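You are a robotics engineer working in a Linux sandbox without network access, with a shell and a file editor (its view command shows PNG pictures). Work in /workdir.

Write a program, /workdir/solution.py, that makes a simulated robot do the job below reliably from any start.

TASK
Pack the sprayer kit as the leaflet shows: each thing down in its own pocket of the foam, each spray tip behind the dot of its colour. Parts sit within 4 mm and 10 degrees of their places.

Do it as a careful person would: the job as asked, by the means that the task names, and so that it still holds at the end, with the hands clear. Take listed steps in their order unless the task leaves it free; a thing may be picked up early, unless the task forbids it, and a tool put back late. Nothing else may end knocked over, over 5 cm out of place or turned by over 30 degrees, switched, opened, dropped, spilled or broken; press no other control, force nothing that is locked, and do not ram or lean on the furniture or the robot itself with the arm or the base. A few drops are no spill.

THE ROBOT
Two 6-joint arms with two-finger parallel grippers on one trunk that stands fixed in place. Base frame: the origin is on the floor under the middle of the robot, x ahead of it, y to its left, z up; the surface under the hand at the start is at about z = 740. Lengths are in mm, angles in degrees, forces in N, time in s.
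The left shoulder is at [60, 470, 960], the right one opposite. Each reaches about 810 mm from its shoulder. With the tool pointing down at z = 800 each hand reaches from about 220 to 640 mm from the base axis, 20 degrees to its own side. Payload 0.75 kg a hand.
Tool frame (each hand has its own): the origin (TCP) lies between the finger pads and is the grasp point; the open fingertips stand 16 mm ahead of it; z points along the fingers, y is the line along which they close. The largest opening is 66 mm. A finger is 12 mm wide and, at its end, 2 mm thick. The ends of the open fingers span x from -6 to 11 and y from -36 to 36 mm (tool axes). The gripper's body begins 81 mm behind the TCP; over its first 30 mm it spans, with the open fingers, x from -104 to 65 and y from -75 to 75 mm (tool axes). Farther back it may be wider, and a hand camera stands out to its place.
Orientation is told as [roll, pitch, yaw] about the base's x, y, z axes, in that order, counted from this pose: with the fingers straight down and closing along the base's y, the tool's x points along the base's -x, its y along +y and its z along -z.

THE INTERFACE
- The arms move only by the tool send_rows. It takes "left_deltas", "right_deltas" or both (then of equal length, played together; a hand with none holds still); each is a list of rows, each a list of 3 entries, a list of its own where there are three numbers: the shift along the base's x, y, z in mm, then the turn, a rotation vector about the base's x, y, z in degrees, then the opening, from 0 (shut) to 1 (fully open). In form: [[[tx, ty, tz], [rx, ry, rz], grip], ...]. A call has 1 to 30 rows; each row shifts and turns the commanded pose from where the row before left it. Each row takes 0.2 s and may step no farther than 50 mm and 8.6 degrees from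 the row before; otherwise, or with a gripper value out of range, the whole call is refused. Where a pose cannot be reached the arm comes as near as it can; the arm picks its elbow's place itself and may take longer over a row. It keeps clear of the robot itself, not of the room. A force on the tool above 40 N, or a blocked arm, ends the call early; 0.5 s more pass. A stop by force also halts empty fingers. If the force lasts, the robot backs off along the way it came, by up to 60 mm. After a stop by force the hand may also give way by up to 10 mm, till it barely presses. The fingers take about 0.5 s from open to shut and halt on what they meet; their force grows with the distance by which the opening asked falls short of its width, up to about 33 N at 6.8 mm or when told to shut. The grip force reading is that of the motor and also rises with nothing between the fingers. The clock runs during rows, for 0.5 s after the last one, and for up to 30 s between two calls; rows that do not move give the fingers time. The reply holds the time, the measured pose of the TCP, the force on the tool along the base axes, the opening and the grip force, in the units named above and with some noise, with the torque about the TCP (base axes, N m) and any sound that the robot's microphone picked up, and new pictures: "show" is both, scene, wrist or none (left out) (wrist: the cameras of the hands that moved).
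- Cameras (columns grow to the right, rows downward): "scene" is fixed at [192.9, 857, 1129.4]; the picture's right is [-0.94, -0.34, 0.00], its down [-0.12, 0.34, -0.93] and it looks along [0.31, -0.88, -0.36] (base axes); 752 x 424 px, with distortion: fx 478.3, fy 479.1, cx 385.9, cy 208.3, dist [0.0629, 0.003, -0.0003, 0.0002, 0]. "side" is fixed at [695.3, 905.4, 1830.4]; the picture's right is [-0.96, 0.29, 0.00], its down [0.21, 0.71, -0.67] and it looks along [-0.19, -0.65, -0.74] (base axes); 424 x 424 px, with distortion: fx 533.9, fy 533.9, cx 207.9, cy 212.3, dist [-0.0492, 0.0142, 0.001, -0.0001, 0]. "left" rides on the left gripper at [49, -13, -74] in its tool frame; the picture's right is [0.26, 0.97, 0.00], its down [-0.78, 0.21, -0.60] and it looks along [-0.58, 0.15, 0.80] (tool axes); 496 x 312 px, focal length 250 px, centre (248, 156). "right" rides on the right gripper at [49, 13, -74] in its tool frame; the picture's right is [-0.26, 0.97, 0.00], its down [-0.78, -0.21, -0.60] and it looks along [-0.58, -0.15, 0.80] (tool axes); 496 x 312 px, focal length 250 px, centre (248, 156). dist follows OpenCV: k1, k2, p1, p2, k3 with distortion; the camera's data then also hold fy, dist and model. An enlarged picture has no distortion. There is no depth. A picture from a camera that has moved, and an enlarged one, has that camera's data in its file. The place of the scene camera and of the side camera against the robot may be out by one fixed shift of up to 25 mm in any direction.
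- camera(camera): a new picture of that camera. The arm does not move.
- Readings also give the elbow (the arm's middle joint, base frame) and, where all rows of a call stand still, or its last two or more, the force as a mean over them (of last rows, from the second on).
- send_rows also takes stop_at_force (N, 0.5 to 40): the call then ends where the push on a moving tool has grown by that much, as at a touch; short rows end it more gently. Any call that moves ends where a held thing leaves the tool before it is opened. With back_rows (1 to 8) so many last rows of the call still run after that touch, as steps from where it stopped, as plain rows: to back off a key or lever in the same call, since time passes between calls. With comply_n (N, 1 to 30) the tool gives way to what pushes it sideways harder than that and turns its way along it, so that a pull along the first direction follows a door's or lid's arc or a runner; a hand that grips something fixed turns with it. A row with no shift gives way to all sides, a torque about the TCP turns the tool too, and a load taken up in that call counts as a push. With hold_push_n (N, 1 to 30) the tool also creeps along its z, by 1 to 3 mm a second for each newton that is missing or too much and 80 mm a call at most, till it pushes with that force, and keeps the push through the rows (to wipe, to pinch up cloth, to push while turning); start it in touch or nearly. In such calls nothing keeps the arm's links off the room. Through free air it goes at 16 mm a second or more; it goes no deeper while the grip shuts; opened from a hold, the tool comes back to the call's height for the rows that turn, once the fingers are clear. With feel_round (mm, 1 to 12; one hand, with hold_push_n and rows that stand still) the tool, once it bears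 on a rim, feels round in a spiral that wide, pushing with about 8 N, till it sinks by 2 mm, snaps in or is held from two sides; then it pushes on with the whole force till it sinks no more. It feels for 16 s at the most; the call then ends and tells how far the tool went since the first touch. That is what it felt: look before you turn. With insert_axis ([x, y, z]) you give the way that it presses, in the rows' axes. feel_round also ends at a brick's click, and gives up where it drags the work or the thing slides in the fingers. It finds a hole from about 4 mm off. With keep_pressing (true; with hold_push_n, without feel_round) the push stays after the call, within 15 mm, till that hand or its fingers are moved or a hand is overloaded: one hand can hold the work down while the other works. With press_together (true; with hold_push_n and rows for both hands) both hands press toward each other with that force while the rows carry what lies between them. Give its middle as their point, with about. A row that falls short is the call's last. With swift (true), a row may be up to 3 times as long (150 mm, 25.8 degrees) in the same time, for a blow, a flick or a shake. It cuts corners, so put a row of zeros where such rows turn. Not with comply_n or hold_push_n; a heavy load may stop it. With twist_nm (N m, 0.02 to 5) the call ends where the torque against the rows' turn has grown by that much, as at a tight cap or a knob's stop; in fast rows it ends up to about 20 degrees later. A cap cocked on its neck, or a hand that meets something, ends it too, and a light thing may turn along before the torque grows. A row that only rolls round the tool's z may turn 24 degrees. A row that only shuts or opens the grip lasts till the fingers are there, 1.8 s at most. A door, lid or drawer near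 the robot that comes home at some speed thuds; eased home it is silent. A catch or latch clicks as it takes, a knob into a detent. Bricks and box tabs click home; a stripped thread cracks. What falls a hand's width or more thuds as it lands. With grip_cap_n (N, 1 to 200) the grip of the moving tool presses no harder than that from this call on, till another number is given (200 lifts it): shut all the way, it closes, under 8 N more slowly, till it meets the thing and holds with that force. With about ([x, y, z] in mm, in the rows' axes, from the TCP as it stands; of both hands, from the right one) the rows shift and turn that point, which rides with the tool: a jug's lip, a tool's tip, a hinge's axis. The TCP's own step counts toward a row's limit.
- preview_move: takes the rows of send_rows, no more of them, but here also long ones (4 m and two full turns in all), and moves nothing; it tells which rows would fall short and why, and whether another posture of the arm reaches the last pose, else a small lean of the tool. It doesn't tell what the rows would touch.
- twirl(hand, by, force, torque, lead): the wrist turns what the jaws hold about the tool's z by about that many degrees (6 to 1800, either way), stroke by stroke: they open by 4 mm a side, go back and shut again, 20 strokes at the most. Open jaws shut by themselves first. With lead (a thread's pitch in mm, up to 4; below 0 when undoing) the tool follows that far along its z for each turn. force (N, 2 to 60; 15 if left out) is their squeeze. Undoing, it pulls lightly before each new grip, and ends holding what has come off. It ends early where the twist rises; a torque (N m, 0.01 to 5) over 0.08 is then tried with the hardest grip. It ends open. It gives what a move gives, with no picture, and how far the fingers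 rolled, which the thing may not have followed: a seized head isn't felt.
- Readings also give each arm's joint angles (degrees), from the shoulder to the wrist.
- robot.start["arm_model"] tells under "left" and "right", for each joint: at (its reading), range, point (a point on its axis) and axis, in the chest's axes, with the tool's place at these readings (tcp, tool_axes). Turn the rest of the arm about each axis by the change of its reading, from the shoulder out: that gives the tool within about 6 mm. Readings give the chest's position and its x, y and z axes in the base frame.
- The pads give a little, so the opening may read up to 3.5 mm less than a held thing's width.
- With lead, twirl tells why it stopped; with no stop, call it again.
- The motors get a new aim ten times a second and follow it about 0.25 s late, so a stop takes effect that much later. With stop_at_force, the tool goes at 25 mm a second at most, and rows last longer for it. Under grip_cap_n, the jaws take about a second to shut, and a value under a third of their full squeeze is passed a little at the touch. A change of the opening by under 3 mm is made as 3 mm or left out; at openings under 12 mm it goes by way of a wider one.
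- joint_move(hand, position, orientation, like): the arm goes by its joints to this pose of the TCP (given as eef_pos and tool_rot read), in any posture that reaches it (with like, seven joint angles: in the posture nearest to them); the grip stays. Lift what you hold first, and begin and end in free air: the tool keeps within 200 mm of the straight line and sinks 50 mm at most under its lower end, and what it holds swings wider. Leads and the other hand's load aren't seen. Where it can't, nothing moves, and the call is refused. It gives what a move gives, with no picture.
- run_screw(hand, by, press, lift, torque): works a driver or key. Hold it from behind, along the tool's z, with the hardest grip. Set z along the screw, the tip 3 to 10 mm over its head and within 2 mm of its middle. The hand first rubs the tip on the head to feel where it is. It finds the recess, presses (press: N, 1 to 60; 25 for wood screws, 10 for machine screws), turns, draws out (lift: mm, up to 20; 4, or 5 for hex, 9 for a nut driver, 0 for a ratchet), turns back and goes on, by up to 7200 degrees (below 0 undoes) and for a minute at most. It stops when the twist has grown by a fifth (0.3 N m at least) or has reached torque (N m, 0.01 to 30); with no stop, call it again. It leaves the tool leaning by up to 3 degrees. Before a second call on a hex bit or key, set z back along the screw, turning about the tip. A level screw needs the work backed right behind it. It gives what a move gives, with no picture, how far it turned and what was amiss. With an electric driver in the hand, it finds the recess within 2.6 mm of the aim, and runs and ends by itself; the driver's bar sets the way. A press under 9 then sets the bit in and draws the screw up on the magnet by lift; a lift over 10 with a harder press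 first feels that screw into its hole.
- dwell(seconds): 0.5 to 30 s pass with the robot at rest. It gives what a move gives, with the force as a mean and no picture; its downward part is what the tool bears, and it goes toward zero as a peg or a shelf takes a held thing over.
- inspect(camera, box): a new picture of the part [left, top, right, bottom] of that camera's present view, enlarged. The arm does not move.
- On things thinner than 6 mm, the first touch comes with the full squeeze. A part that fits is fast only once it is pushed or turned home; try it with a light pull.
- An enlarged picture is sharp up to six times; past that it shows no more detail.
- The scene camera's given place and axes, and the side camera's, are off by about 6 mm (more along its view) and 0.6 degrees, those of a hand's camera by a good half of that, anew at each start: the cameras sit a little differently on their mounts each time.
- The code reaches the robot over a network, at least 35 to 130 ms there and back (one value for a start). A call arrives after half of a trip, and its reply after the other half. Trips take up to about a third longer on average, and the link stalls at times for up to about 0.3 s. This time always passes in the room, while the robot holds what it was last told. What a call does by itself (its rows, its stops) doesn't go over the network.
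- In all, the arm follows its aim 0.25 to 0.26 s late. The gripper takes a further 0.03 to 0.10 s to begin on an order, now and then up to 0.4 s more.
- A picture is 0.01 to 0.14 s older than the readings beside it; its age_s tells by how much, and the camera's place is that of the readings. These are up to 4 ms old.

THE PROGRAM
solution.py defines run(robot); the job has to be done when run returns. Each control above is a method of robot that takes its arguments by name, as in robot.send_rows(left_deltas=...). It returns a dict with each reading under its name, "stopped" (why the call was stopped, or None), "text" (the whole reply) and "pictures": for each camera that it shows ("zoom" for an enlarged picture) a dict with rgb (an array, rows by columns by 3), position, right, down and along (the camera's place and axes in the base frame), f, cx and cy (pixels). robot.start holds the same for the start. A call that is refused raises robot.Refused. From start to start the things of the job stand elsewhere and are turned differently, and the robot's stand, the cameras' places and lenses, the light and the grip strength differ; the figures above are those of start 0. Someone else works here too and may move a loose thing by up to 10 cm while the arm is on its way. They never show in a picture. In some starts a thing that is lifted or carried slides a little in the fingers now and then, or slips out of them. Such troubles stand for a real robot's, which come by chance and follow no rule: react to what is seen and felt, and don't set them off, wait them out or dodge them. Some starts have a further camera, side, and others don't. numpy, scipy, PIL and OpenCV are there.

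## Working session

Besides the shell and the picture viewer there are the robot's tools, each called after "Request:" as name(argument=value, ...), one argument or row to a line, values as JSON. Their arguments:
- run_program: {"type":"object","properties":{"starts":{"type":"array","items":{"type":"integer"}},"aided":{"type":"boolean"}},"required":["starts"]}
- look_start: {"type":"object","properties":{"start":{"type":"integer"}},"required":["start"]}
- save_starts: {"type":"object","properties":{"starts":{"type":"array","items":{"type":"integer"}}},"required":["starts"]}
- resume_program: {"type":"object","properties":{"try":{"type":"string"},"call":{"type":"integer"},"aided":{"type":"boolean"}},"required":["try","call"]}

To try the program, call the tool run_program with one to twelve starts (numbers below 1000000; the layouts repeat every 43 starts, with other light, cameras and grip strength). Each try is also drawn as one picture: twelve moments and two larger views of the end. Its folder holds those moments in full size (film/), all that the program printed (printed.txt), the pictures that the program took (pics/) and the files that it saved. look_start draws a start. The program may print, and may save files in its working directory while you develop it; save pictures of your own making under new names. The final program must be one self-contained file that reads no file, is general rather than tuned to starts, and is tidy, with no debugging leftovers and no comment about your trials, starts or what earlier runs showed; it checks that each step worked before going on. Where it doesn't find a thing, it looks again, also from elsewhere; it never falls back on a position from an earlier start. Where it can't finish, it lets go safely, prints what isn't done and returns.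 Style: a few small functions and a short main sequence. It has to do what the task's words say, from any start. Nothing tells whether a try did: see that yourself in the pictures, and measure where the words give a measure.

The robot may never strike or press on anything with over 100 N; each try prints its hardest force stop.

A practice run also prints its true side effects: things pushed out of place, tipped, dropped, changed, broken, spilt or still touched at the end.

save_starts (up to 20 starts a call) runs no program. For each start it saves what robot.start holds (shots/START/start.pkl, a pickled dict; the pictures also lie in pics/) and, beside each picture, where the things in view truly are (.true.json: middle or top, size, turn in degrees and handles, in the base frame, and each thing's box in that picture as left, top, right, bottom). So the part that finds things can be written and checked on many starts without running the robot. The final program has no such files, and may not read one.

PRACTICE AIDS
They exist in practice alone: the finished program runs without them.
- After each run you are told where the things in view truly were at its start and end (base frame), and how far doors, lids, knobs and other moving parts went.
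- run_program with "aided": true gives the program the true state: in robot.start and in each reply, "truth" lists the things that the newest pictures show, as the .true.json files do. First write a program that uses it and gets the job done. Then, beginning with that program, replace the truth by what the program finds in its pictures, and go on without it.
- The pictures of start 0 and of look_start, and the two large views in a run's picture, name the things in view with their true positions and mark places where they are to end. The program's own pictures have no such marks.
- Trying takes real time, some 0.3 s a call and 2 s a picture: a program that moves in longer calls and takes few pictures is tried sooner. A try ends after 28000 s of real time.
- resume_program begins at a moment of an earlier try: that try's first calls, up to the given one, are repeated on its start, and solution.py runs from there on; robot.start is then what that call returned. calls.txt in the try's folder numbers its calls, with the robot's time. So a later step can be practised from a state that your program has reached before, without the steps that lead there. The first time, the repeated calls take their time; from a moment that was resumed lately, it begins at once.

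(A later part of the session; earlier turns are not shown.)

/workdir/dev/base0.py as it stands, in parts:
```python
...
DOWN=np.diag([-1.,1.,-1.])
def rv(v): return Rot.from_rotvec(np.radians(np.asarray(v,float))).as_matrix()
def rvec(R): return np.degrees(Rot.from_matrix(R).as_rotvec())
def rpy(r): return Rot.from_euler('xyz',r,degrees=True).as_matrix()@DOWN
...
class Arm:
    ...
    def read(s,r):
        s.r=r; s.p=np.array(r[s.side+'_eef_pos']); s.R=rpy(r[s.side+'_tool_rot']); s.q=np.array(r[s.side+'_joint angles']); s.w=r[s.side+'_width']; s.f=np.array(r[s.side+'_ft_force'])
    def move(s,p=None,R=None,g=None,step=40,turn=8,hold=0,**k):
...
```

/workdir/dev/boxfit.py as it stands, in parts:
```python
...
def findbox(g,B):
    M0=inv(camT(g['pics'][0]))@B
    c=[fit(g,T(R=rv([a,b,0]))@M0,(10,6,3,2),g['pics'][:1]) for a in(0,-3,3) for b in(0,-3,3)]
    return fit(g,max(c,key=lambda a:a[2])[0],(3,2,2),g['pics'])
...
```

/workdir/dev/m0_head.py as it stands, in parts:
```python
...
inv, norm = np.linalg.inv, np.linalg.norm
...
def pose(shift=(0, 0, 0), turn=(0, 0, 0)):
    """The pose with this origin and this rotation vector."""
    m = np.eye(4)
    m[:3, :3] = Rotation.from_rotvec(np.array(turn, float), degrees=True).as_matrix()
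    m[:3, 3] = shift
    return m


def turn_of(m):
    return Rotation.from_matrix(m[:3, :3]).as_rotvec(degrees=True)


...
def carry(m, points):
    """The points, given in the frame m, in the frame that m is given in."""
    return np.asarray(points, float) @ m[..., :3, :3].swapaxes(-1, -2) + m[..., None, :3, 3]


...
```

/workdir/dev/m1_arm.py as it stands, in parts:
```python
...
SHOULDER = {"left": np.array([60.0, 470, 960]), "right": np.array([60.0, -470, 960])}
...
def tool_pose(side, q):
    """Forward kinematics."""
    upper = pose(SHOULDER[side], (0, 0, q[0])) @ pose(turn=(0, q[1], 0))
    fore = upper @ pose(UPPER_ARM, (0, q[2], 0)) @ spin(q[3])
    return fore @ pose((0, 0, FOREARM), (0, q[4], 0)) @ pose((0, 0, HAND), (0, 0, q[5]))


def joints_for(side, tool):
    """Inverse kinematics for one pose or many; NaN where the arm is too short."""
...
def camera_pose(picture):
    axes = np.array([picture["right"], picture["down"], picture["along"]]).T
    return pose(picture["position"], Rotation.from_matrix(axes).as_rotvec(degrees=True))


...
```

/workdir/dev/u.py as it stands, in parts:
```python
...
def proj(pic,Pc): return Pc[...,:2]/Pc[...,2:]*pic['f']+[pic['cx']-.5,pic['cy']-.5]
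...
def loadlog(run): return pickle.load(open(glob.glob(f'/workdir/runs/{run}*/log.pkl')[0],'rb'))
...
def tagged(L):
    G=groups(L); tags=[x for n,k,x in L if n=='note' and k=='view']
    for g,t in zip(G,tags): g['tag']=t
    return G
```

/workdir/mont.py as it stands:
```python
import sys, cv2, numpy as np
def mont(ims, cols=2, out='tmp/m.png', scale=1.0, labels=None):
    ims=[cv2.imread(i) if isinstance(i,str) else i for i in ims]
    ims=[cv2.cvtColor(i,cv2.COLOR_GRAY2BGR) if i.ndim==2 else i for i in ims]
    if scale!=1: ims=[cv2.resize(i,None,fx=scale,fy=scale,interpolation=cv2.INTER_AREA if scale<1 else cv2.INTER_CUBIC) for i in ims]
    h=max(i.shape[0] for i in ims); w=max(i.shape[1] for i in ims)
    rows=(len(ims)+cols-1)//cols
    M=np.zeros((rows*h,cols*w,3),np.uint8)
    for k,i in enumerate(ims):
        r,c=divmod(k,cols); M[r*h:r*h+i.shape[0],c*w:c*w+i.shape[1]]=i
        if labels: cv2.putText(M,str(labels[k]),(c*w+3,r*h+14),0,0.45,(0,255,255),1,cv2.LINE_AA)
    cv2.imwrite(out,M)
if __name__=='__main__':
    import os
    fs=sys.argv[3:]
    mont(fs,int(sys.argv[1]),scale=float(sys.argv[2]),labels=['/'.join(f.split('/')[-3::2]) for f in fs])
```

Request:
run_program(
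  starts=[0,7],
  aided=true,
)

```text
start 0: the program ran to its end; ended at 350 s after 198 calls; force stops 0; side effects: none; picture: runs/014_start0/film.png
truly, at the start (base frame, mm): kit box middle [547.0, -60.0, 772.0], turned -93.0 degrees; cordless sprayer middle [619.0, 277.0, 764.0], turned -92.0 degrees; refill bottle middle [559.0, 225.0, 762.0], turned -91.0 degrees; refill bottle middle [437.0, 178.0, 762.0], turned -94.0 degrees; cleaning brush middle [414.0, 431.0, 748.0], turned -43.0 degrees; spare battery middle [616.0, -283.0, 749.0], turned -21.0 degrees; banded cable hank middle [427.0, 291.0, 749.0], turned 113.0 degrees; small funnel middle [686.0, -536.0, 762.0], turned 39.0 degrees; dosing cup middle [581.0, -620.0, 761.0], turned 8.0 degrees; charging adaptor middle [602.0, -446.0, 761.0], turned 17.0 degrees; spray tip middle [515.0, -412.0, 755.0], turned -61.0 degrees; spray tip middle [510.0, -362.0, 755.0], turned -106.0 degrees; spray tip middle [547.0, -291.0, 755.0], turned 32.0 degrees; spare filter middle [354.0, -545.0, 756.0], turned 91.0 degrees; spare filter middle [613.0, -373.0, 756.0], turned -116.0 degrees; kitting board middle [428.0, -410.0, 746.0], turned -90.0 degrees
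truly, at the end (base frame, mm): kit box middle [547.0, -60.0, 772.0], turned -93.0 degrees; cordless sprayer middle [619.0, 277.0, 764.0], turned -92.0 degrees; refill bottle middle [559.0, 225.0, 762.0], turned -91.0 degrees; refill bottle middle [437.0, 178.0, 762.0], turned -94.0 degrees; cleaning brush middle [414.0, 431.0, 748.0], turned -43.0 degrees; spare battery middle [616.0, -283.0, 749.0], turned -21.0 degrees; banded cable hank middle [427.0, 291.0, 749.0], turned 113.0 degrees; small funnel middle [686.0, -536.0, 762.0], turned 39.0 degrees; dosing cup middle [581.0, -620.0, 761.0], turned 8.0 degrees; charging adaptor middle [602.0, -446.0, 761.0], turned 17.0 degrees; spray tip middle [515.0, -412.0, 755.0], turned -61.0 degrees; spray tip middle [510.0, -362.0, 755.0], turned -106.0 degrees; spray tip middle [547.0, -291.0, 755.0], turned 32.0 degrees; spare filter middle [354.0, -545.0, 756.0], turned 91.0 degrees; spare filter middle [613.0, -373.0, 756.0], turned -116.0 degrees; kitting board middle [428.0, -410.0, 746.0], turned -90.0 degrees
[0.01 0.95 0.41 0.16 0.21 0.07] [-0.01 -0.72 -0.37  0.01 -0.17 -0.11]
[ 51.  26.  95. -25.  38.  51.] 1.2 0.3 1.1 1.2 0.5 0.4 0.8 0.9 0.6 0.5 0.8 1.0 | -3.5 -1.0 0.2 1.2 -1.0 -0.7 0.3 -0.6 0.8 0.3 0.7 -0.5
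[ 20.  36.  73.  13.  70. -88.] 0.7 0.4 0.8 1.0 0.3 0.2 0.3 0.8 1.9 1.3 1.3 0.5 | 3.9 1.5 -0.8 -1.0 1.4 0.2 -0.8 -1.8 -2.3 -1.5 3.4 1.8
[  6.  16. 107. -15.  63. 120.] 1.1 0.6 0.8 1.0 1.0 0.8 0.2 1.9 2.1 0.4 0.8 0.5 | 4.1 0.7 -0.6 1.1 0.2 -0.0 -0.8 -0.7 0.4 -0.1 -0.5 -0.5
[  13.   16.  110.  -19.   28. -145.] 3.3 0.6 1.2 1.2 1.4 0.3 0.9 0.9 0.4 0.6 1.0 2.3 | 0.7 2.3 0.5 0.4 0.5 -1.0 0.6 0.4 0.5 -1.0 0.6 -0.6
[ 19.  24.  98.  29.  39. 121.] 2.2 1.1 1.3 1.6 0.5 1.0 0.5 0.6 0.7 0.8 0.3 0.7 | 1.6 -1.4 0.8 -1.0 -0.6 -0.2 0.4 -0.6 -0.4 1.9 -0.5 1.2
[  1.  15. 107.  -8.  57. -94.] 0.7 0.3 0.5 0.6 0.6 0.3 0.8 0.3 1.9 0.2 1.0 0.3 | 2.0 1.1 0.8 -0.2 0.4 0.7 -0.1 -0.4 1.2 -0.2 -0.8 -1.5
[-5. 24. 98. -8. 33. 16.] 2.4 0.6 1.0 0.6 0.9 0.6 1.2 1.6 1.2 1.4 1.2 0.5 | 0.4 -0.3 -1.0 0.3 0.2 -0.3 -0.5 0.8 -2.6 -0.5 2.1 -0.6
[ 36.  44.  61.  19.  66. 116.] 1.8 1.1 0.5 0.5 0.8 0.7 0.9 1.4 0.3 0.6 0.6 0.3 | 2.8 -0.2 -0.0 -0.0 -1.3 -0.3 0.9 0.5 0.4 -1.0 0.7 -0.7
[ 23.  15. 109.  15.  40. 139.] 1.2 1.4 0.8 1.1 0.5 0.8 0.9 1.4 1.1 0.7 1.4 0.6 | 4.0 2.0 -0.0 -0.2 0.5 -0.7 0.1 -1.9 0.3 0.7 0.1 0.4
[ 32.  46.  57.  19.  74. -81.] 1.5 2.2 0.9 0.6 0.7 0.7 0.7 0.4 0.3 0.4 1.4 0.7 | -0.4 -3.4 0.4 1.6 -0.6 1.6 -0.6 -1.1 -0.7 -0.5 1.7 -0.0
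   fr [0.09 1.26 0.42 0.13 0.19 0.13] [-0.03 -1.32 -0.35 -0.23 -0.07  0.2 ]
[ 55.  28.  85.   2.  67. -81.] 1.5 1.0 0.4 0.4 0.4 0.5 0.4 0.3 0.2 0.4 0.3 0.6 | 4.0 -0.3 1.9 0.3 0.1 0.6 -0.3 -0.4 -0.1 1.6 -0.6 0.7
   fr [0.06 1.   0.39 0.13 0.35 0.11] [ 0.01 -0.85 -0.32 -0.21 -0.03  0.31]
[ -1.   8. 121. -24.  58. -67.] 1.4 1.4 0.7 0.4 0.9 1.0 0.1 0.6 0.3 0.8 0.6 1.2 | 3.1 0.5 -0.9 0.8 -1.1 0.5 -0.6 -0.8 -0.1 1.9 -0.5 0.0
   fr [0.13 1.   0.41 0.12 0.35 0.21] [ 0.08 -0.72 -0.39 -0.38 -0.04  0.42]
[ 23.   7. 125. -34.  56. -65.] 0.6 0.5 0.3 0.3 0.7 0.7 0.7 1.3 1.5 0.3 0.7 1.3 | -1.3 -0.6 -0.2 -0.4 0.8 -0.7 -1.5 1.4 -0.8 0.1 0.4 2.0
   fr [0.1  1.03 0.33 0.33 0.42 0.11] [-0.18 -0.67 -0.68  0.22  0.14 -0.29]
[ 30.   8. 116.   5.  58.  55.] 1.8 0.9 0.9 0.1 0.8 0.2 0.6 0.3 0.7 0.7 0.4 0.3 | -0.2 0.1 -0.3 0.4 0.4 -0.2 -0.4 -0.7 0.2 -0.2 -0.0 -0.2

start 7: the program ran to its end; ended at 351 s after 198 calls; force stops 0; side effects: none; picture: runs/014_start7/film.png
truly, at the start (base frame, mm): kit box middle [482.0, 4.0, 772.0], turned -94.0 degrees; cordless sprayer middle [569.0, 343.0, 764.0], turned -97.0 degrees; refill bottle middle [477.0, 276.0, 762.0], turned -95.0 degrees; refill bottle middle [357.0, 251.0, 762.0], turned 91.0 degrees; cleaning brush middle [479.0, 510.0, 748.0], turned -30.0 degrees; spare battery middle [417.0, -482.0, 749.0], turned 28.0 degrees; banded cable hank middle [411.0, 374.0, 749.0], turned -110.0 degrees; small funnel middle [583.0, -245.0, 762.0], turned -88.0 degrees; dosing cup middle [586.0, -466.0, 761.0], turned 71.0 degrees; charging adaptor middle [669.0, -246.0, 761.0], turned -154.0 degrees; spray tip middle [473.0, -257.0, 755.0], turned -105.0 degrees; spray tip middle [533.0, -341.0, 755.0], turned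 -85.0 degrees; spray tip middle [526.0, -262.0, 755.0], turned 12.0 degrees; spare filter middle [466.0, -346.0, 756.0], turned -46.0 degrees; spare filter middle [605.0, -405.0, 756.0], turned 46.0 degrees; kitting board middle [378.0, -310.0, 746.0], turned -90.0 degrees
truly, at the end (base frame, mm): kit box middle [482.0, 4.0, 772.0], turned -94.0 degrees; cordless sprayer middle [569.0, 343.0, 764.0], turned -97.0 degrees; refill bottle middle [477.0, 276.0, 762.0], turned -95.0 degrees; refill bottle middle [357.0, 251.0, 762.0], turned 91.0 degrees; cleaning brush middle [479.0, 510.0, 748.0], turned -30.0 degrees; spare battery middle [417.0, -482.0, 749.0], turned 28.0 degrees; banded cable hank middle [411.0, 374.0, 749.0], turned -110.0 degrees; small funnel middle [583.0, -245.0, 762.0], turned -88.0 degrees; dosing cup middle [586.0, -466.0, 761.0], turned 71.0 degrees; charging adaptor middle [669.0, -246.0, 761.0], turned -154.0 degrees; spray tip middle [473.0, -257.0, 755.0], turned -105.0 degrees; spray tip middle [533.0, -341.0, 755.0], turned -85.0 degrees; spray tip middle [526.0, -262.0, 755.0], turned 12.0 degrees; spare filter middle [466.0, -346.0, 756.0], turned -46.0 degrees; spare filter middle [605.0, -405.0, 756.0], turned 46.0 degrees; kitting board middle [378.0, -310.0, 746.0], turned -90.0 degrees
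[0.01 0.81 0.52 0.25 0.34 0.15] [-0.   -0.77 -0.38  0.12 -0.02 -0.03]
[ 51.  26.  95. -25.  38.  51.] 1.6 1.5 0.7 0.5 0.9 0.3 0.7 0.7 1.4 1.1 0.7 0.5 | -1.6 -0.9 -1.2 0.1 -0.6 0.1 -0.8 0.8 -0.2 -0.2 0.9 -0.3
[ 20.  36.  73.  13.  70. -88.] 1.2 1.7 0.6 1.0 1.0 1.0 1.0 2.2 3.5 1.2 1.9 1.2 | 5.6 -0.4 -1.1 0.3 0.5 0.4 -0.4 3.9 -1.9 -0.9 -4.8 0.8
[  6.  16. 107. -15.  63. 120.] 0.7 0.7 1.1 0.6 1.1 0.5 0.1 0.7 0.5 0.4 0.7 1.5 | 2.7 3.6 1.0 0.5 -0.5 0.2 -0.3 -0.4 -0.4 0.9 -1.0 -1.2
[  13.   16.  110.  -19.   28. -145.] 2.5 1.3 2.2 0.8 1.4 0.6 1.5 1.1 0.3 1.3 0.8 0.6 | 2.9 0.1 0.7 0.0 0.1 -0.3 0.0 -1.1 -0.5 2.0 0.4 -0.3
[ 19.  24.  98.  29.  39. 121.] 1.7 0.3 0.9 1.4 0.6 0.6 0.6 1.1 2.2 0.5 1.2 0.7 | 4.9 -0.2 -0.1 -0.9 0.8 -0.5 -0.1 0.3 -2.1 1.3 -0.7 -0.7
[  1.  15. 107.  -8.  57. -94.] 2.5 2.9 1.4 0.6 0.5 0.7 0.7 0.7 0.3 0.5 0.8 1.6 | 1.8 3.1 0.6 0.1 0.7 -0.2 -2.3 -2.0 -1.2 0.1 2.8 2.2
[-5. 24. 98. -8. 33. 16.] 1.8 1.9 1.6 1.2 1.9 0.7 0.9 1.2 1.9 1.0 0.5 1.3 | 3.4 -1.8 0.4 -0.3 1.8 0.0 -1.0 -0.8 -1.4 1.1 -0.1 1.2
[ 36.  44.  61.  19.  66. 116.] 3.6 0.6 0.6 0.9 1.6 1.2 0.2 0.7 0.7 0.6 0.9 1.4 | 4.7 0.9 0.8 0.1 -1.7 1.7 0.3 1.1 -0.6 0.5 -0.1 2.1
[ 23.  15. 109.  15.  40. 139.] 1.0 0.6 1.1 1.2 1.2 0.5 1.8 0.8 0.7 0.8 1.1 0.6 | 5.2 3.3 -0.0 0.3 -0.2 0.2 -0.6 -0.7 -0.5 2.3 -0.4 -0.5
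[ 32.  46.  57.  19.  74. -81.] 2.4 0.6 1.3 0.6 1.2 1.6 0.9 0.9 0.6 1.5 1.3 0.4 | 2.6 -1.6 0.7 1.0 -1.2 1.5 -2.6 1.3 -0.9 -2.5 0.6 0.3
   fr [0.12 1.11 0.4  0.2  0.2  0.4 ] [ 0.05 -1.57  0.06  0.08 -0.24  0.27]
[ 55.  28.  85.   2.  67. -81.] 2.7 0.9 0.4 1.0 1.0 1.1 0.7 1.0 1.3 0.9 0.4 0.4 | 3.2 2.0 0.4 -0.0 -0.5 -1.3 0.7 0.8 0.6 -1.5 2.6 -0.1
   fr [0.11 0.95 0.48 0.27 0.28 0.15] [-0.19 -0.91 -0.15 -0.06 -0.16 -0.07]
[ -1.   8. 121. -24.  58. -67.] 2.1 2.6 1.7 1.1 0.5 0.4 0.3 1.6 1.5 1.8 2.2 1.5 | 3.2 1.6 -1.2 -0.6 0.6 -0.1 -0.7 -1.0 0.8 0.4 0.9 -0.4
   fr [0.18 1.03 0.56 0.17 0.37 0.17] [ 0.02 -1.02 -0.02 -0.23 -0.12  0.29]
[ 23.   7. 125. -34.  56. -65.] 2.2 1.0 0.7 0.9 0.6 1.0 1.3 0.3 2.0 1.7 0.4 0.2 | 1.3 0.6 0.1 0.0 -0.1 0.3 -1.1 -0.1 -1.3 2.5 -0.4 0.1
   fr [0.12 1.06 0.55 0.06 0.33 0.2 ] [ 0.1  -1.05 -0.1   0.08 -0.23  0.34]
[ 30.   8. 116.   5.  58.  55.] 1.6 0.8 0.8 0.9 0.6 0.4 2.2 3.6 0.4 1.4 0.4 0.5 | 0.3 1.0 0.9 0.4 0.6 -1.0 0.1 -2.3 0.2 1.4 -0.1 0.8
```

```bash
cd /workdir && cat > dev/e9.py <<'E'
def run(robot):
    A=Arm(robot,'right'); s='right'; out={}
    def absolute(p,rot):
        r=robot.joint_move(hand=s,position=list(p),orientation=list(rot)); A.read(r); A.cp,A.cR=np.array(p,float),rpy(rot)
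    def rec():
        r=A.r; return np.r_[A.cp,rvec(A.cR@DOWN),A.p,r[s+'_tool_rot'],np.delete(A.q,2),r[s+'_ft_force'],r[s+'_torque'],r['time_s']]
    for name,dp,dw,bp,bw in (('yaw',0,[0,0,.1],0,[0,0,4]),('pitch',0,[0,.1,0],0,[0,4,0]),('y',[0,.15,0],0,[0,8,0],0),('x',[.15,0,0],0,[15,0,0],0)):
        absolute([520,-470,880],[0,0,0]); o=[]; dp,dw,bp,bw=[np.zeros(3)+a for a in(dp,dw,bp,bw)]
        for i in range(30):
            A.move(A.cp-bp+dp,rv(dw-bw)@A.cR,hold=1); A.move(A.cp+bp,rv(bw)@A.cR,hold=3); o.append(rec())
        out[name]=np.array(o)
    pickle.dump(out,open('jit.pkl','wb'))
E
cat dev/base0.py dev/e9.py > solution.py
```

```text
(no output)
```

Request:
run_program(
  starts=[0],
  aided=true,
)

```text
start 0: the program ran to its end; ended at 290 s after 244 calls; force stops 0; side effects: none; picture: runs/015_start0/film.png
truly, at the start (base frame, mm): kit box middle [547.0, -60.0, 772.0], turned -93.0 degrees; cordless sprayer middle [619.0, 277.0, 764.0], turned -92.0 degrees; refill bottle middle [559.0, 225.0, 762.0], turned -91.0 degrees; refill bottle middle [437.0, 178.0, 762.0], turned -94.0 degrees; cleaning brush middle [414.0, 431.0, 748.0], turned -43.0 degrees; spare battery middle [616.0, -283.0, 749.0], turned -21.0 degrees; banded cable hank middle [427.0, 291.0, 749.0], turned 113.0 degrees; small funnel middle [686.0, -536.0, 762.0], turned 39.0 degrees; dosing cup middle [581.0, -620.0, 761.0], turned 8.0 degrees; charging adaptor middle [602.0, -446.0, 761.0], turned 17.0 degrees; spray tip middle [515.0, -412.0, 755.0], turned -61.0 degrees; spray tip middle [510.0, -362.0, 755.0], turned -106.0 degrees; spray tip middle [547.0, -291.0, 755.0], turned 32.0 degrees; spare filter middle [354.0, -545.0, 756.0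], turned 91.0 degrees; spare filter middle [613.0, -373.0, 756.0], turned -116.0 degrees; kitting board middle [428.0, -410.0, 746.0], turned -90.0 degrees
truly, at the end (base frame, mm): kit box middle [547.0, -60.0, 772.0], turned -93.0 degrees; cordless sprayer middle [619.0, 277.0, 764.0], turned -92.0 degrees; refill bottle middle [559.0, 225.0, 762.0], turned -91.0 degrees; refill bottle middle [437.0, 178.0, 762.0], turned -94.0 degrees; cleaning brush middle [414.0, 431.0, 748.0], turned -43.0 degrees; spare battery middle [616.0, -283.0, 749.0], turned -21.0 degrees; banded cable hank middle [427.0, 291.0, 749.0], turned 113.0 degrees; small funnel middle [686.0, -536.0, 762.0], turned 39.0 degrees; dosing cup middle [581.0, -620.0, 761.0], turned 8.0 degrees; charging adaptor middle [602.0, -446.0, 761.0], turned 17.0 degrees; spray tip middle [515.0, -412.0, 755.0], turned -61.0 degrees; spray tip middle [510.0, -362.0, 755.0], turned -106.0 degrees; spray tip middle [547.0, -291.0, 755.0], turned 32.0 degrees; spare filter middle [354.0, -545.0, 756.0], turned 91.0 degrees; spare filter middle [613.0, -373.0, 756.0], turned -116.0 degrees; kitting board middle [428.0, -410.0, 746.0], turned -90.0 degrees
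```

```bash
cd /workdir && python - <<'E'
import sys; sys.path.insert(0,'dev')
from u import *
o=pickle.load(open(glob.glob('runs/015*/jit.pkl')[0],'rb'))
f=lambda a:' '.join('%g'%round(x,1) for x in a)
a=o['yaw']; print('yaw',f(a[:,11]),'\n roll',f(a[:,9]))
a=o['pitch']; print('pitch',f(a[:,10]),'\n x',f(a[:,6]-520))
a=o['y']; print('y',f(a[:,7]+470),'\n roll',f(a[:,9]),'\n yaw',f(a[:,11]))
a=o['x']; print('x',f(a[:,6]-520),'\n pitch',f(a[:,10]),'\n z',f(a[:,8]-880))
E
```

```text
yaw -0.1 0.3 0.3 0.2 0.4 0.5 0.3 0.5 0.4 0.9 0.8 0.5 1 0.9 1 1.7 1.4 1.5 1.7 1.6 1.7 2 1.9 2.1 2.3 2.3 2.1 2.8 2.6 2.5 
 roll 0 0.1 0 -0.1 0 -0.1 0 -0.1 0 0.1 0 0 0.1 0.1 0 0.1 0.1 0 0.1 0 0 0.1 0 -0.1 0.1 0 -0.1 0.1 0 -0.1
pitch 0.9 0.8 0.9 0.9 1 1.1 1.2 1.3 1.5 1.5 1.7 1.7 1.9 2.2 2.2 2.2 2.3 2.4 2.4 2.6 2.9 2.6 2.7 3.1 3.1 3.2 3.4 3.5 3.7 3.6 
 x -4.4 -3.9 -4.3 -3.7 -3.7 -3.7 -4 -3.9 -4.3 -3.8 -3.9 -3.9 -4.5 -3.5 -3.7 -3.4 -3.6 -3.7 -3.1 -3.1 -4.1 -3.9 -3.9 -3.6 -3.8 -3.8 -3.6 -3.6 -3.7 -4.4
y -1.1 -1.1 -1.1 -1.9 -0.6 -0.7 -0.6 0 -0.4 -1 -0.4 -0.2 0.1 0.3 0.6 0.5 -0.1 0.1 0.1 0.7 0 0.7 1 1 1.6 0.8 1.3 1.1 2.3 1.9 
 roll 0 0.1 0.1 0.1 0.1 0.1 0.1 0.1 0.1 0.1 0.1 0.1 0.1 0.1 0.1 0.1 0.1 0.1 0.1 0.1 0.1 0.1 0.1 0.1 0.1 0.2 0.2 0.2 0.2 0.2 
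 yaw -0.1 -0.2 0 0 0 0 0 0 0 0 0 -0.1 -0.1 -0.1 -0.1 -0.1 -0.1 -0.1 -0.1 -0.1 -0.1 -0.1 -0.1 -0.1 -0.1 -0.1 -0.1 -0.1 -0.1 -0.1
x -4 -3.1 -3.5 -3.5 -3.2 -3.3 -2.1 -1.9 -1.5 -1.9 -2.3 -2 -2.1 -1.5 -1.4 -2 -0.2 -0.9 -2.2 -1.7 -0.7 -0.6 -2 -0.9 -1.6 0.3 -1.7 -1.1 -1 -0.4 
 pitch 0.8 0.8 0.8 0.8 0.8 0.8 0.8 0.8 0.8 0.8 0.8 0.8 0.8 0.8 0.8 0.8 0.8 0.8 0.8 0.8 0.8 0.8 0.8 0.8 0.8 0.8 0.8 0.7 0.7 0.7 
 z -4.1 -4.6 -4 -5.8 -5.8 -5.3 -5.6 -6.1 -5.7 -5.8 -4.7 -5 -5.1 -5.1 -5.5 -5.2 -6.1 -5 -5.2 -6.2 -5.7 -5 -5.4 -6 -4.9 -4 -3.8 -4.4 -4.5 -4.6
```

```bash
cd /workdir && cat > dev/e9.py <<'E'
def run(robot):
    A=Arm(robot,'right'); s='right'; out={}
    def absolute(p,rot):
        r=robot.joint_move(hand=s,position=[float(x) for x in p],orientation=[float(x) for x in rot]); A.read(r); A.cp,A.cR=np.array(p,float),rpy(rot)
    def rec():
        r=A.r; return np.r_[A.cp,rvec(A.cR@DOWN),A.p,r[s+'_tool_rot'],np.delete(A.q,2),r[s+'_ft_force'],r[s+'_torque'],r['time_s']]
    p0=np.array([520,-470,880.])
    for name,dp,dw in (('yaw',0,[0,0,.2]),('pitch',0,[0,.2,0]),('y',[0,.3,0],0),('x',[.5,0,0],0)):
        o=[]; dp,dw=[np.zeros(3)+a for a in(dp,dw)]
        for i in range(30):
            absolute(p0+dp*i,dw*i); o.append(rec())
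        out[name]=np.array(o)
    print(A.r['text'][:300])
    pickle.dump(out,open('jit.pkl','wb'))
E
cat dev/base0.py dev/e9.py > solution.py
```

```text
(no output)
```

Request:
run_program(
  starts=[0],
  aided=true,
)

```text
start 0: the program ran to its end; ended at 96 s after 120 calls; force stops 0; side effects: none; picture: runs/016_start0/film.png
truly, at the start (base frame, mm): kit box middle [547.0, -60.0, 772.0], turned -93.0 degrees; cordless sprayer middle [619.0, 277.0, 764.0], turned -92.0 degrees; refill bottle middle [559.0, 225.0, 762.0], turned -91.0 degrees; refill bottle middle [437.0, 178.0, 762.0], turned -94.0 degrees; cleaning brush middle [414.0, 431.0, 748.0], turned -43.0 degrees; spare battery middle [616.0, -283.0, 749.0], turned -21.0 degrees; banded cable hank middle [427.0, 291.0, 749.0], turned 113.0 degrees; small funnel middle [686.0, -536.0, 762.0], turned 39.0 degrees; dosing cup middle [581.0, -620.0, 761.0], turned 8.0 degrees; charging adaptor middle [602.0, -446.0, 761.0], turned 17.0 degrees; spray tip middle [515.0, -412.0, 755.0], turned -61.0 degrees; spray tip middle [510.0, -362.0, 755.0], turned -106.0 degrees; spray tip middle [547.0, -291.0, 755.0], turned 32.0 degrees; spare filter middle [354.0, -545.0, 756.0], turned 91.0 degrees; spare filter middle [613.0, -373.0, 756.0], turned -116.0 degrees; kitting board middle [428.0, -410.0, 746.0], turned -90.0 degrees
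truly, at the end (base frame, mm): kit box middle [547.0, -60.0, 772.0], turned -93.0 degrees; cordless sprayer middle [619.0, 277.0, 764.0], turned -92.0 degrees; refill bottle middle [559.0, 225.0, 762.0], turned -91.0 degrees; refill bottle middle [437.0, 178.0, 762.0], turned -94.0 degrees; cleaning brush middle [414.0, 431.0, 748.0], turned -43.0 degrees; spare battery middle [616.0, -283.0, 749.0], turned -21.0 degrees; banded cable hank middle [427.0, 291.0, 749.0], turned 113.0 degrees; small funnel middle [686.0, -536.0, 762.0], turned 39.0 degrees; dosing cup middle [581.0, -620.0, 761.0], turned 8.0 degrees; charging adaptor middle [602.0, -446.0, 761.0], turned 17.0 degrees; spray tip middle [515.0, -412.0, 755.0], turned -61.0 degrees; spray tip middle [510.0, -362.0, 755.0], turned -106.0 degrees; spray tip middle [547.0, -291.0, 755.0], turned 32.0 degrees; spare filter middle [354.0, -545.0, 756.0], turned 91.0 degrees; spare filter middle [613.0, -373.0, 756.0], turned -116.0 degrees; kitting board middle [428.0, -410.0, 746.0], turned -90.0 degrees
time_s: 96.2
left_eef_pos: [281.6, 72.0, 1086.6]
left_tool_rot: [0.6, 0.3, -0.1]
left_ft_force: [-1.7, 2.7, -1.4]
left_torque: [-0.14, -0.02, 0.02]
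left_width: 65.9
left_grasp_force: 0.1
left_joint angles: [60.9, 21.6, 0.0, 55.0, 0.0, 104.1, 60.8]
left_elbow: [141.0, 325.1, 1217.0]
right_eef_pos: [5
```

```bash
cd /workdir && python - <<'E'
import sys; sys.path.insert(0,'dev')
from u import *
o=pickle.load(open(glob.glob('runs/016*/jit.pkl')[0],'rb'))
f=lambda a:' '.join('%g'%round(x,1) for x in a)
a=o['yaw']; print('yaw',f(a[:,11]),'\n roll',f(a[:,9]),'\n t',f(np.diff(a[:,-1])),'\n z',f(a[:,8]-880))
a=o['pitch']; print('pitch',f(a[:,10]),'\n x',f(a[:,6]-520))
a=o['y']; print('y',f(a[:,7]+470),'\n roll',f(a[:,9]),'\n yaw',f(a[:,11]))
a=o['x']; print('x',f(a[:,6]-520),'\n pitch',f(a[:,10]),'\n z',f(a[:,8]-880))
E
```

```text
yaw -0.2 -0.1 0.3 0.3 0.4 0.4 1.3 1.4 1.3 1.5 1.5 2 2.1 2.2 2.6 2.8 2.8 2.8 3 3.5 3.8 3.8 3.9 3.9 4.6 4.7 4.7 4.9 5 5.2 
 roll 0.1 0.1 0.1 0.1 -0.1 -0.1 0 0 0 0 0 0 0 0 0 0 0 0 0 0.2 0.2 0.2 0.1 0.1 0.1 0.1 0.1 0.1 0 0 
 t 0.7 0.8 0.8 0.8 0.8 0.8 0.8 0.8 0.8 0.8 0.8 0.8 0.8 0.7 0.9 0.7 0.8 0.8 0.8 0.8 0.8 0.7 0.8 0.8 0.8 0.8 0.8 0.8 0.8 
 z -0.7 -1.1 -4.3 -4.3 -4.4 -4.5 -4.6 -4.6 -4.6 -4.7 -4.8 -4.9 -5.3 -5.7 -5.8 -5.8 -5.9 -6 -6.1 -6.2 -6.2 -6.3 -6.4 -6.5 -6.6 -6.6 -6.7 -6.7 -6.8 -6.9
pitch 0.9 0.9 1.2 1.2 1.4 1.4 1.6 1.9 2.5 2.5 2.5 2.4 3.1 3.1 3.1 3.7 3.7 3.7 4.4 4.4 4.4 5 5 5 5.6 5.7 5.6 6.2 6.3 6.3 
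 x -2.6 -3 -3.3 -3.2 -3.6 -3.5 -3.7 -3.3 -3.4 -3.2 -3.1 -2.9 -3.3 -3.1 -3 -3.1 -3 -2.9 -3.2 -3.1 -3 -3.1 -3 -2.9 -3 -2.9 -2.7 -2.7 -2.6 -2.5
y -0.2 -0.2 -0.1 -0.1 -0.1 0.5 0.6 0.7 1.3 1.4 1.5 1.7 1.8 1.9 2.8 3.3 3.3 3.8 3.8 3.9 4.4 4.5 5 5.6 5.7 5.7 6.5 6.5 6.9 6.9 
 roll 0 0 0 0 0 0 0 0 0 0 0 0 0 0 0 0 0 0 0 0 0 0 0 0 0 0 0 0 0 0 
 yaw 0 0 0 0 0 0 0.1 0.1 0.1 0.1 0.1 0.1 0.1 0.1 0.1 0.1 0.1 0.1 0.1 0.1 0.1 0.1 0.1 0.1 0.1 0.1 0.1 0.1 0.1 0.1
x -4.8 -4.6 -4.5 -4.4 -4.2 -2.8 -2.6 -2.4 -1.1 -0.9 0.3 0.7 1 2 3.1 3.3 4.4 4.6 5 5.2 5.6 6.8 7.6 7.7 8.3 8.8 9.4 9.6 9.8 10.7 
 pitch 2.2 2.2 2.2 2.1 2.1 1.8 1.8 1.8 1.6 1.6 1.4 1.4 1.3 1.2 1.1 1 0.9 0.9 0.8 0.8 0.7 0.6 0.6 0.6 0.6 0.6 0.6 0.6 0.6 0.6 
 z -17.1 -16.9 -16.7 -16.5 -16.2 -14.8 -14.5 -14.3 -13.2 -13 -11.7 -11.2 -10.7 -9.7 -8.9 -8.7 -7 -6.9 -6.7 -6.6 -5.5 -4.6 -4.9 -4.8 -4.9 -5.1 -5.2 -5.1 -5.5 -5.6
```

```bash
cd /workdir && cat > dev/olddata.py <<'E'
"calibrated cameras for the early logs"
import sys; sys.path.insert(0,'/workdir/dev')
import u, boxfit, pickle, os
exec(open('/workdir/dev/m0_head.py').read()); exec(open('/workdir/dev/m1_arm.py').read())
np.set_printoptions(precision=2,suppress=True,linewidth=170)
def load(run):
    L=u.loadlog(run); G=u.tagged(L); st=L[0][2]
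    class R: start=st
    arms={s:Arm(R,s) for s in SHOULDER}
    t=[t for t in st['truth'] if t['name']=='kit box'][0]; B=pose([*t['centre'][:2],740],[0,0,t['yaw']])
    for g in G: g['q']=joints_for(g['side'],camera_pose(g['pics'][0])@inv(arms[g['side']].mount)); g['w']=g['read'][g['side']+'_width']
    fn=f'/workdir/tmp/old_{run}.pkl'
    if not os.path.exists(fn):
        O=[]
        for g in G:
            if g.get('tag','box')=='box' and g['w']>64:
                M,fr,n,C=boxfit.findbox(g,B)
                if fr>.75: O.append((g,M))
        def res(x):
            r=[]
            for g,M in O:
                y=x[:12] if g['side']=='left' else x[12:24]
                C=tool_pose(g['side'],g['q']+y[:6])@arms[g['side']].mount@pose(y[6:9],y[9:12]); D=inv(B@pose(x[24:27],(0,0,x[27])))@C@M
                r.append(np.r_[D[:3,3],turn_of(D)*4])
            return np.r_[np.ravel(r),x*np.r_[[.1]*6,[.1]*3,[.5]*3,[.1]*6,[.1]*3,[.5]*3,.1,.1,.1,.1]]
        r=least_squares(res,np.zeros(28),loss='soft_l1'); print(run,len(O),r.x,r.fun[:-28].reshape(-1,6).std(0)); pickle.dump(r.x,open(fn,'wb'))
    x=pickle.load(open(fn,'rb'))
    for g in G:
        y=x[:12] if g['side']=='left' else x[12:24]
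        g['lens']=arms[g['side']].mount@pose(y[6:9],y[9:12]); g['tool']=tool_pose(g['side'],g['q']+y[:6]); g['cam']=g['tool']@g['lens']
    return L,G,B@pose(x[24:27],(0,0,x[27]))
E
cat > tmp/g1.py <<'E'
exec(open('dev/olddata.py').read())
from mont import mont
ims=[]
for run in('005_start2','005_start1'):
  L,G,B=load(run)
  for g in G:
    if g['w']<64 and (g['w']>45 or 12<g['w']<20) and (run=='005_start2' or g['w']<20):
        p=g['pics'][0]; im=cv2.resize((255*(p['rgb'][...,::-1]/255.)**.6).astype(np.uint8),None,fx=1.2,fy=1.2,interpolation=cv2.INTER_CUBIC)
        print(run,g['side'],g['w'],g['lens'][:3,3])
        for sg in(-1,1):
            P=np.array([(x*hw+xc,sg*(g['w']/2+y),z) for x in(-1,1) for hw,xc,y,z in((6,0,0,16),(6,0,2,16),(26,0,2,-52),(26,0,22,-45))])
            q=u.proj(p,carry(inv(g['lens']),P))
            cv2.polylines(im,[cv2.convexHull(((q+.5)*1.2-.5).astype(np.int32))],True,(0,0,255),1)
        ims.append(im)
mont(ims,3)
E
python tmp/g1.py
```

```text
005_start2 106 [ 1.12 -0.42  0.05 -2.7   1.23  2.11  1.58  2.49  3.11 -0.03 -0.04  0.01  1.06 -0.05  0.06 -2.07 -0.38  0.15  0.57  1.92  2.1  -0.32  0.12  0.07 -1.35 -0.97  0.14  0.94] [0.33 0.34 0.25 0.26 0.25 0.17]
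005_start2 left 50.0 [ 46.07 -10.57 -73.31]
005_start2 left 16.0 [ 46.07 -10.57 -73.31]
005_start2 right 50.0 [ 45.77  13.13 -73.51]
005_start2 right 17.0 [ 45.77  13.13 -73.51]
005_start1 98 [  0.42  -0.23   0.2    0.2    1.74   2.23  -0.43   2.67   2.75  -0.29   0.06   0.17   0.22  -0.3    0.28   1.1   -0.86  -2.6    2.71   0.64 -14.99   0.26   0.    -0.24
  -4.17  -2.48  -0.74   0.49] [0.35 0.24 0.24 0.22 0.28 0.18]
005_start1 left 17.0 [ 45.33 -12.41 -73.74]
005_start1 right 17.0 [ 52.23  16.76 -80.93]
```

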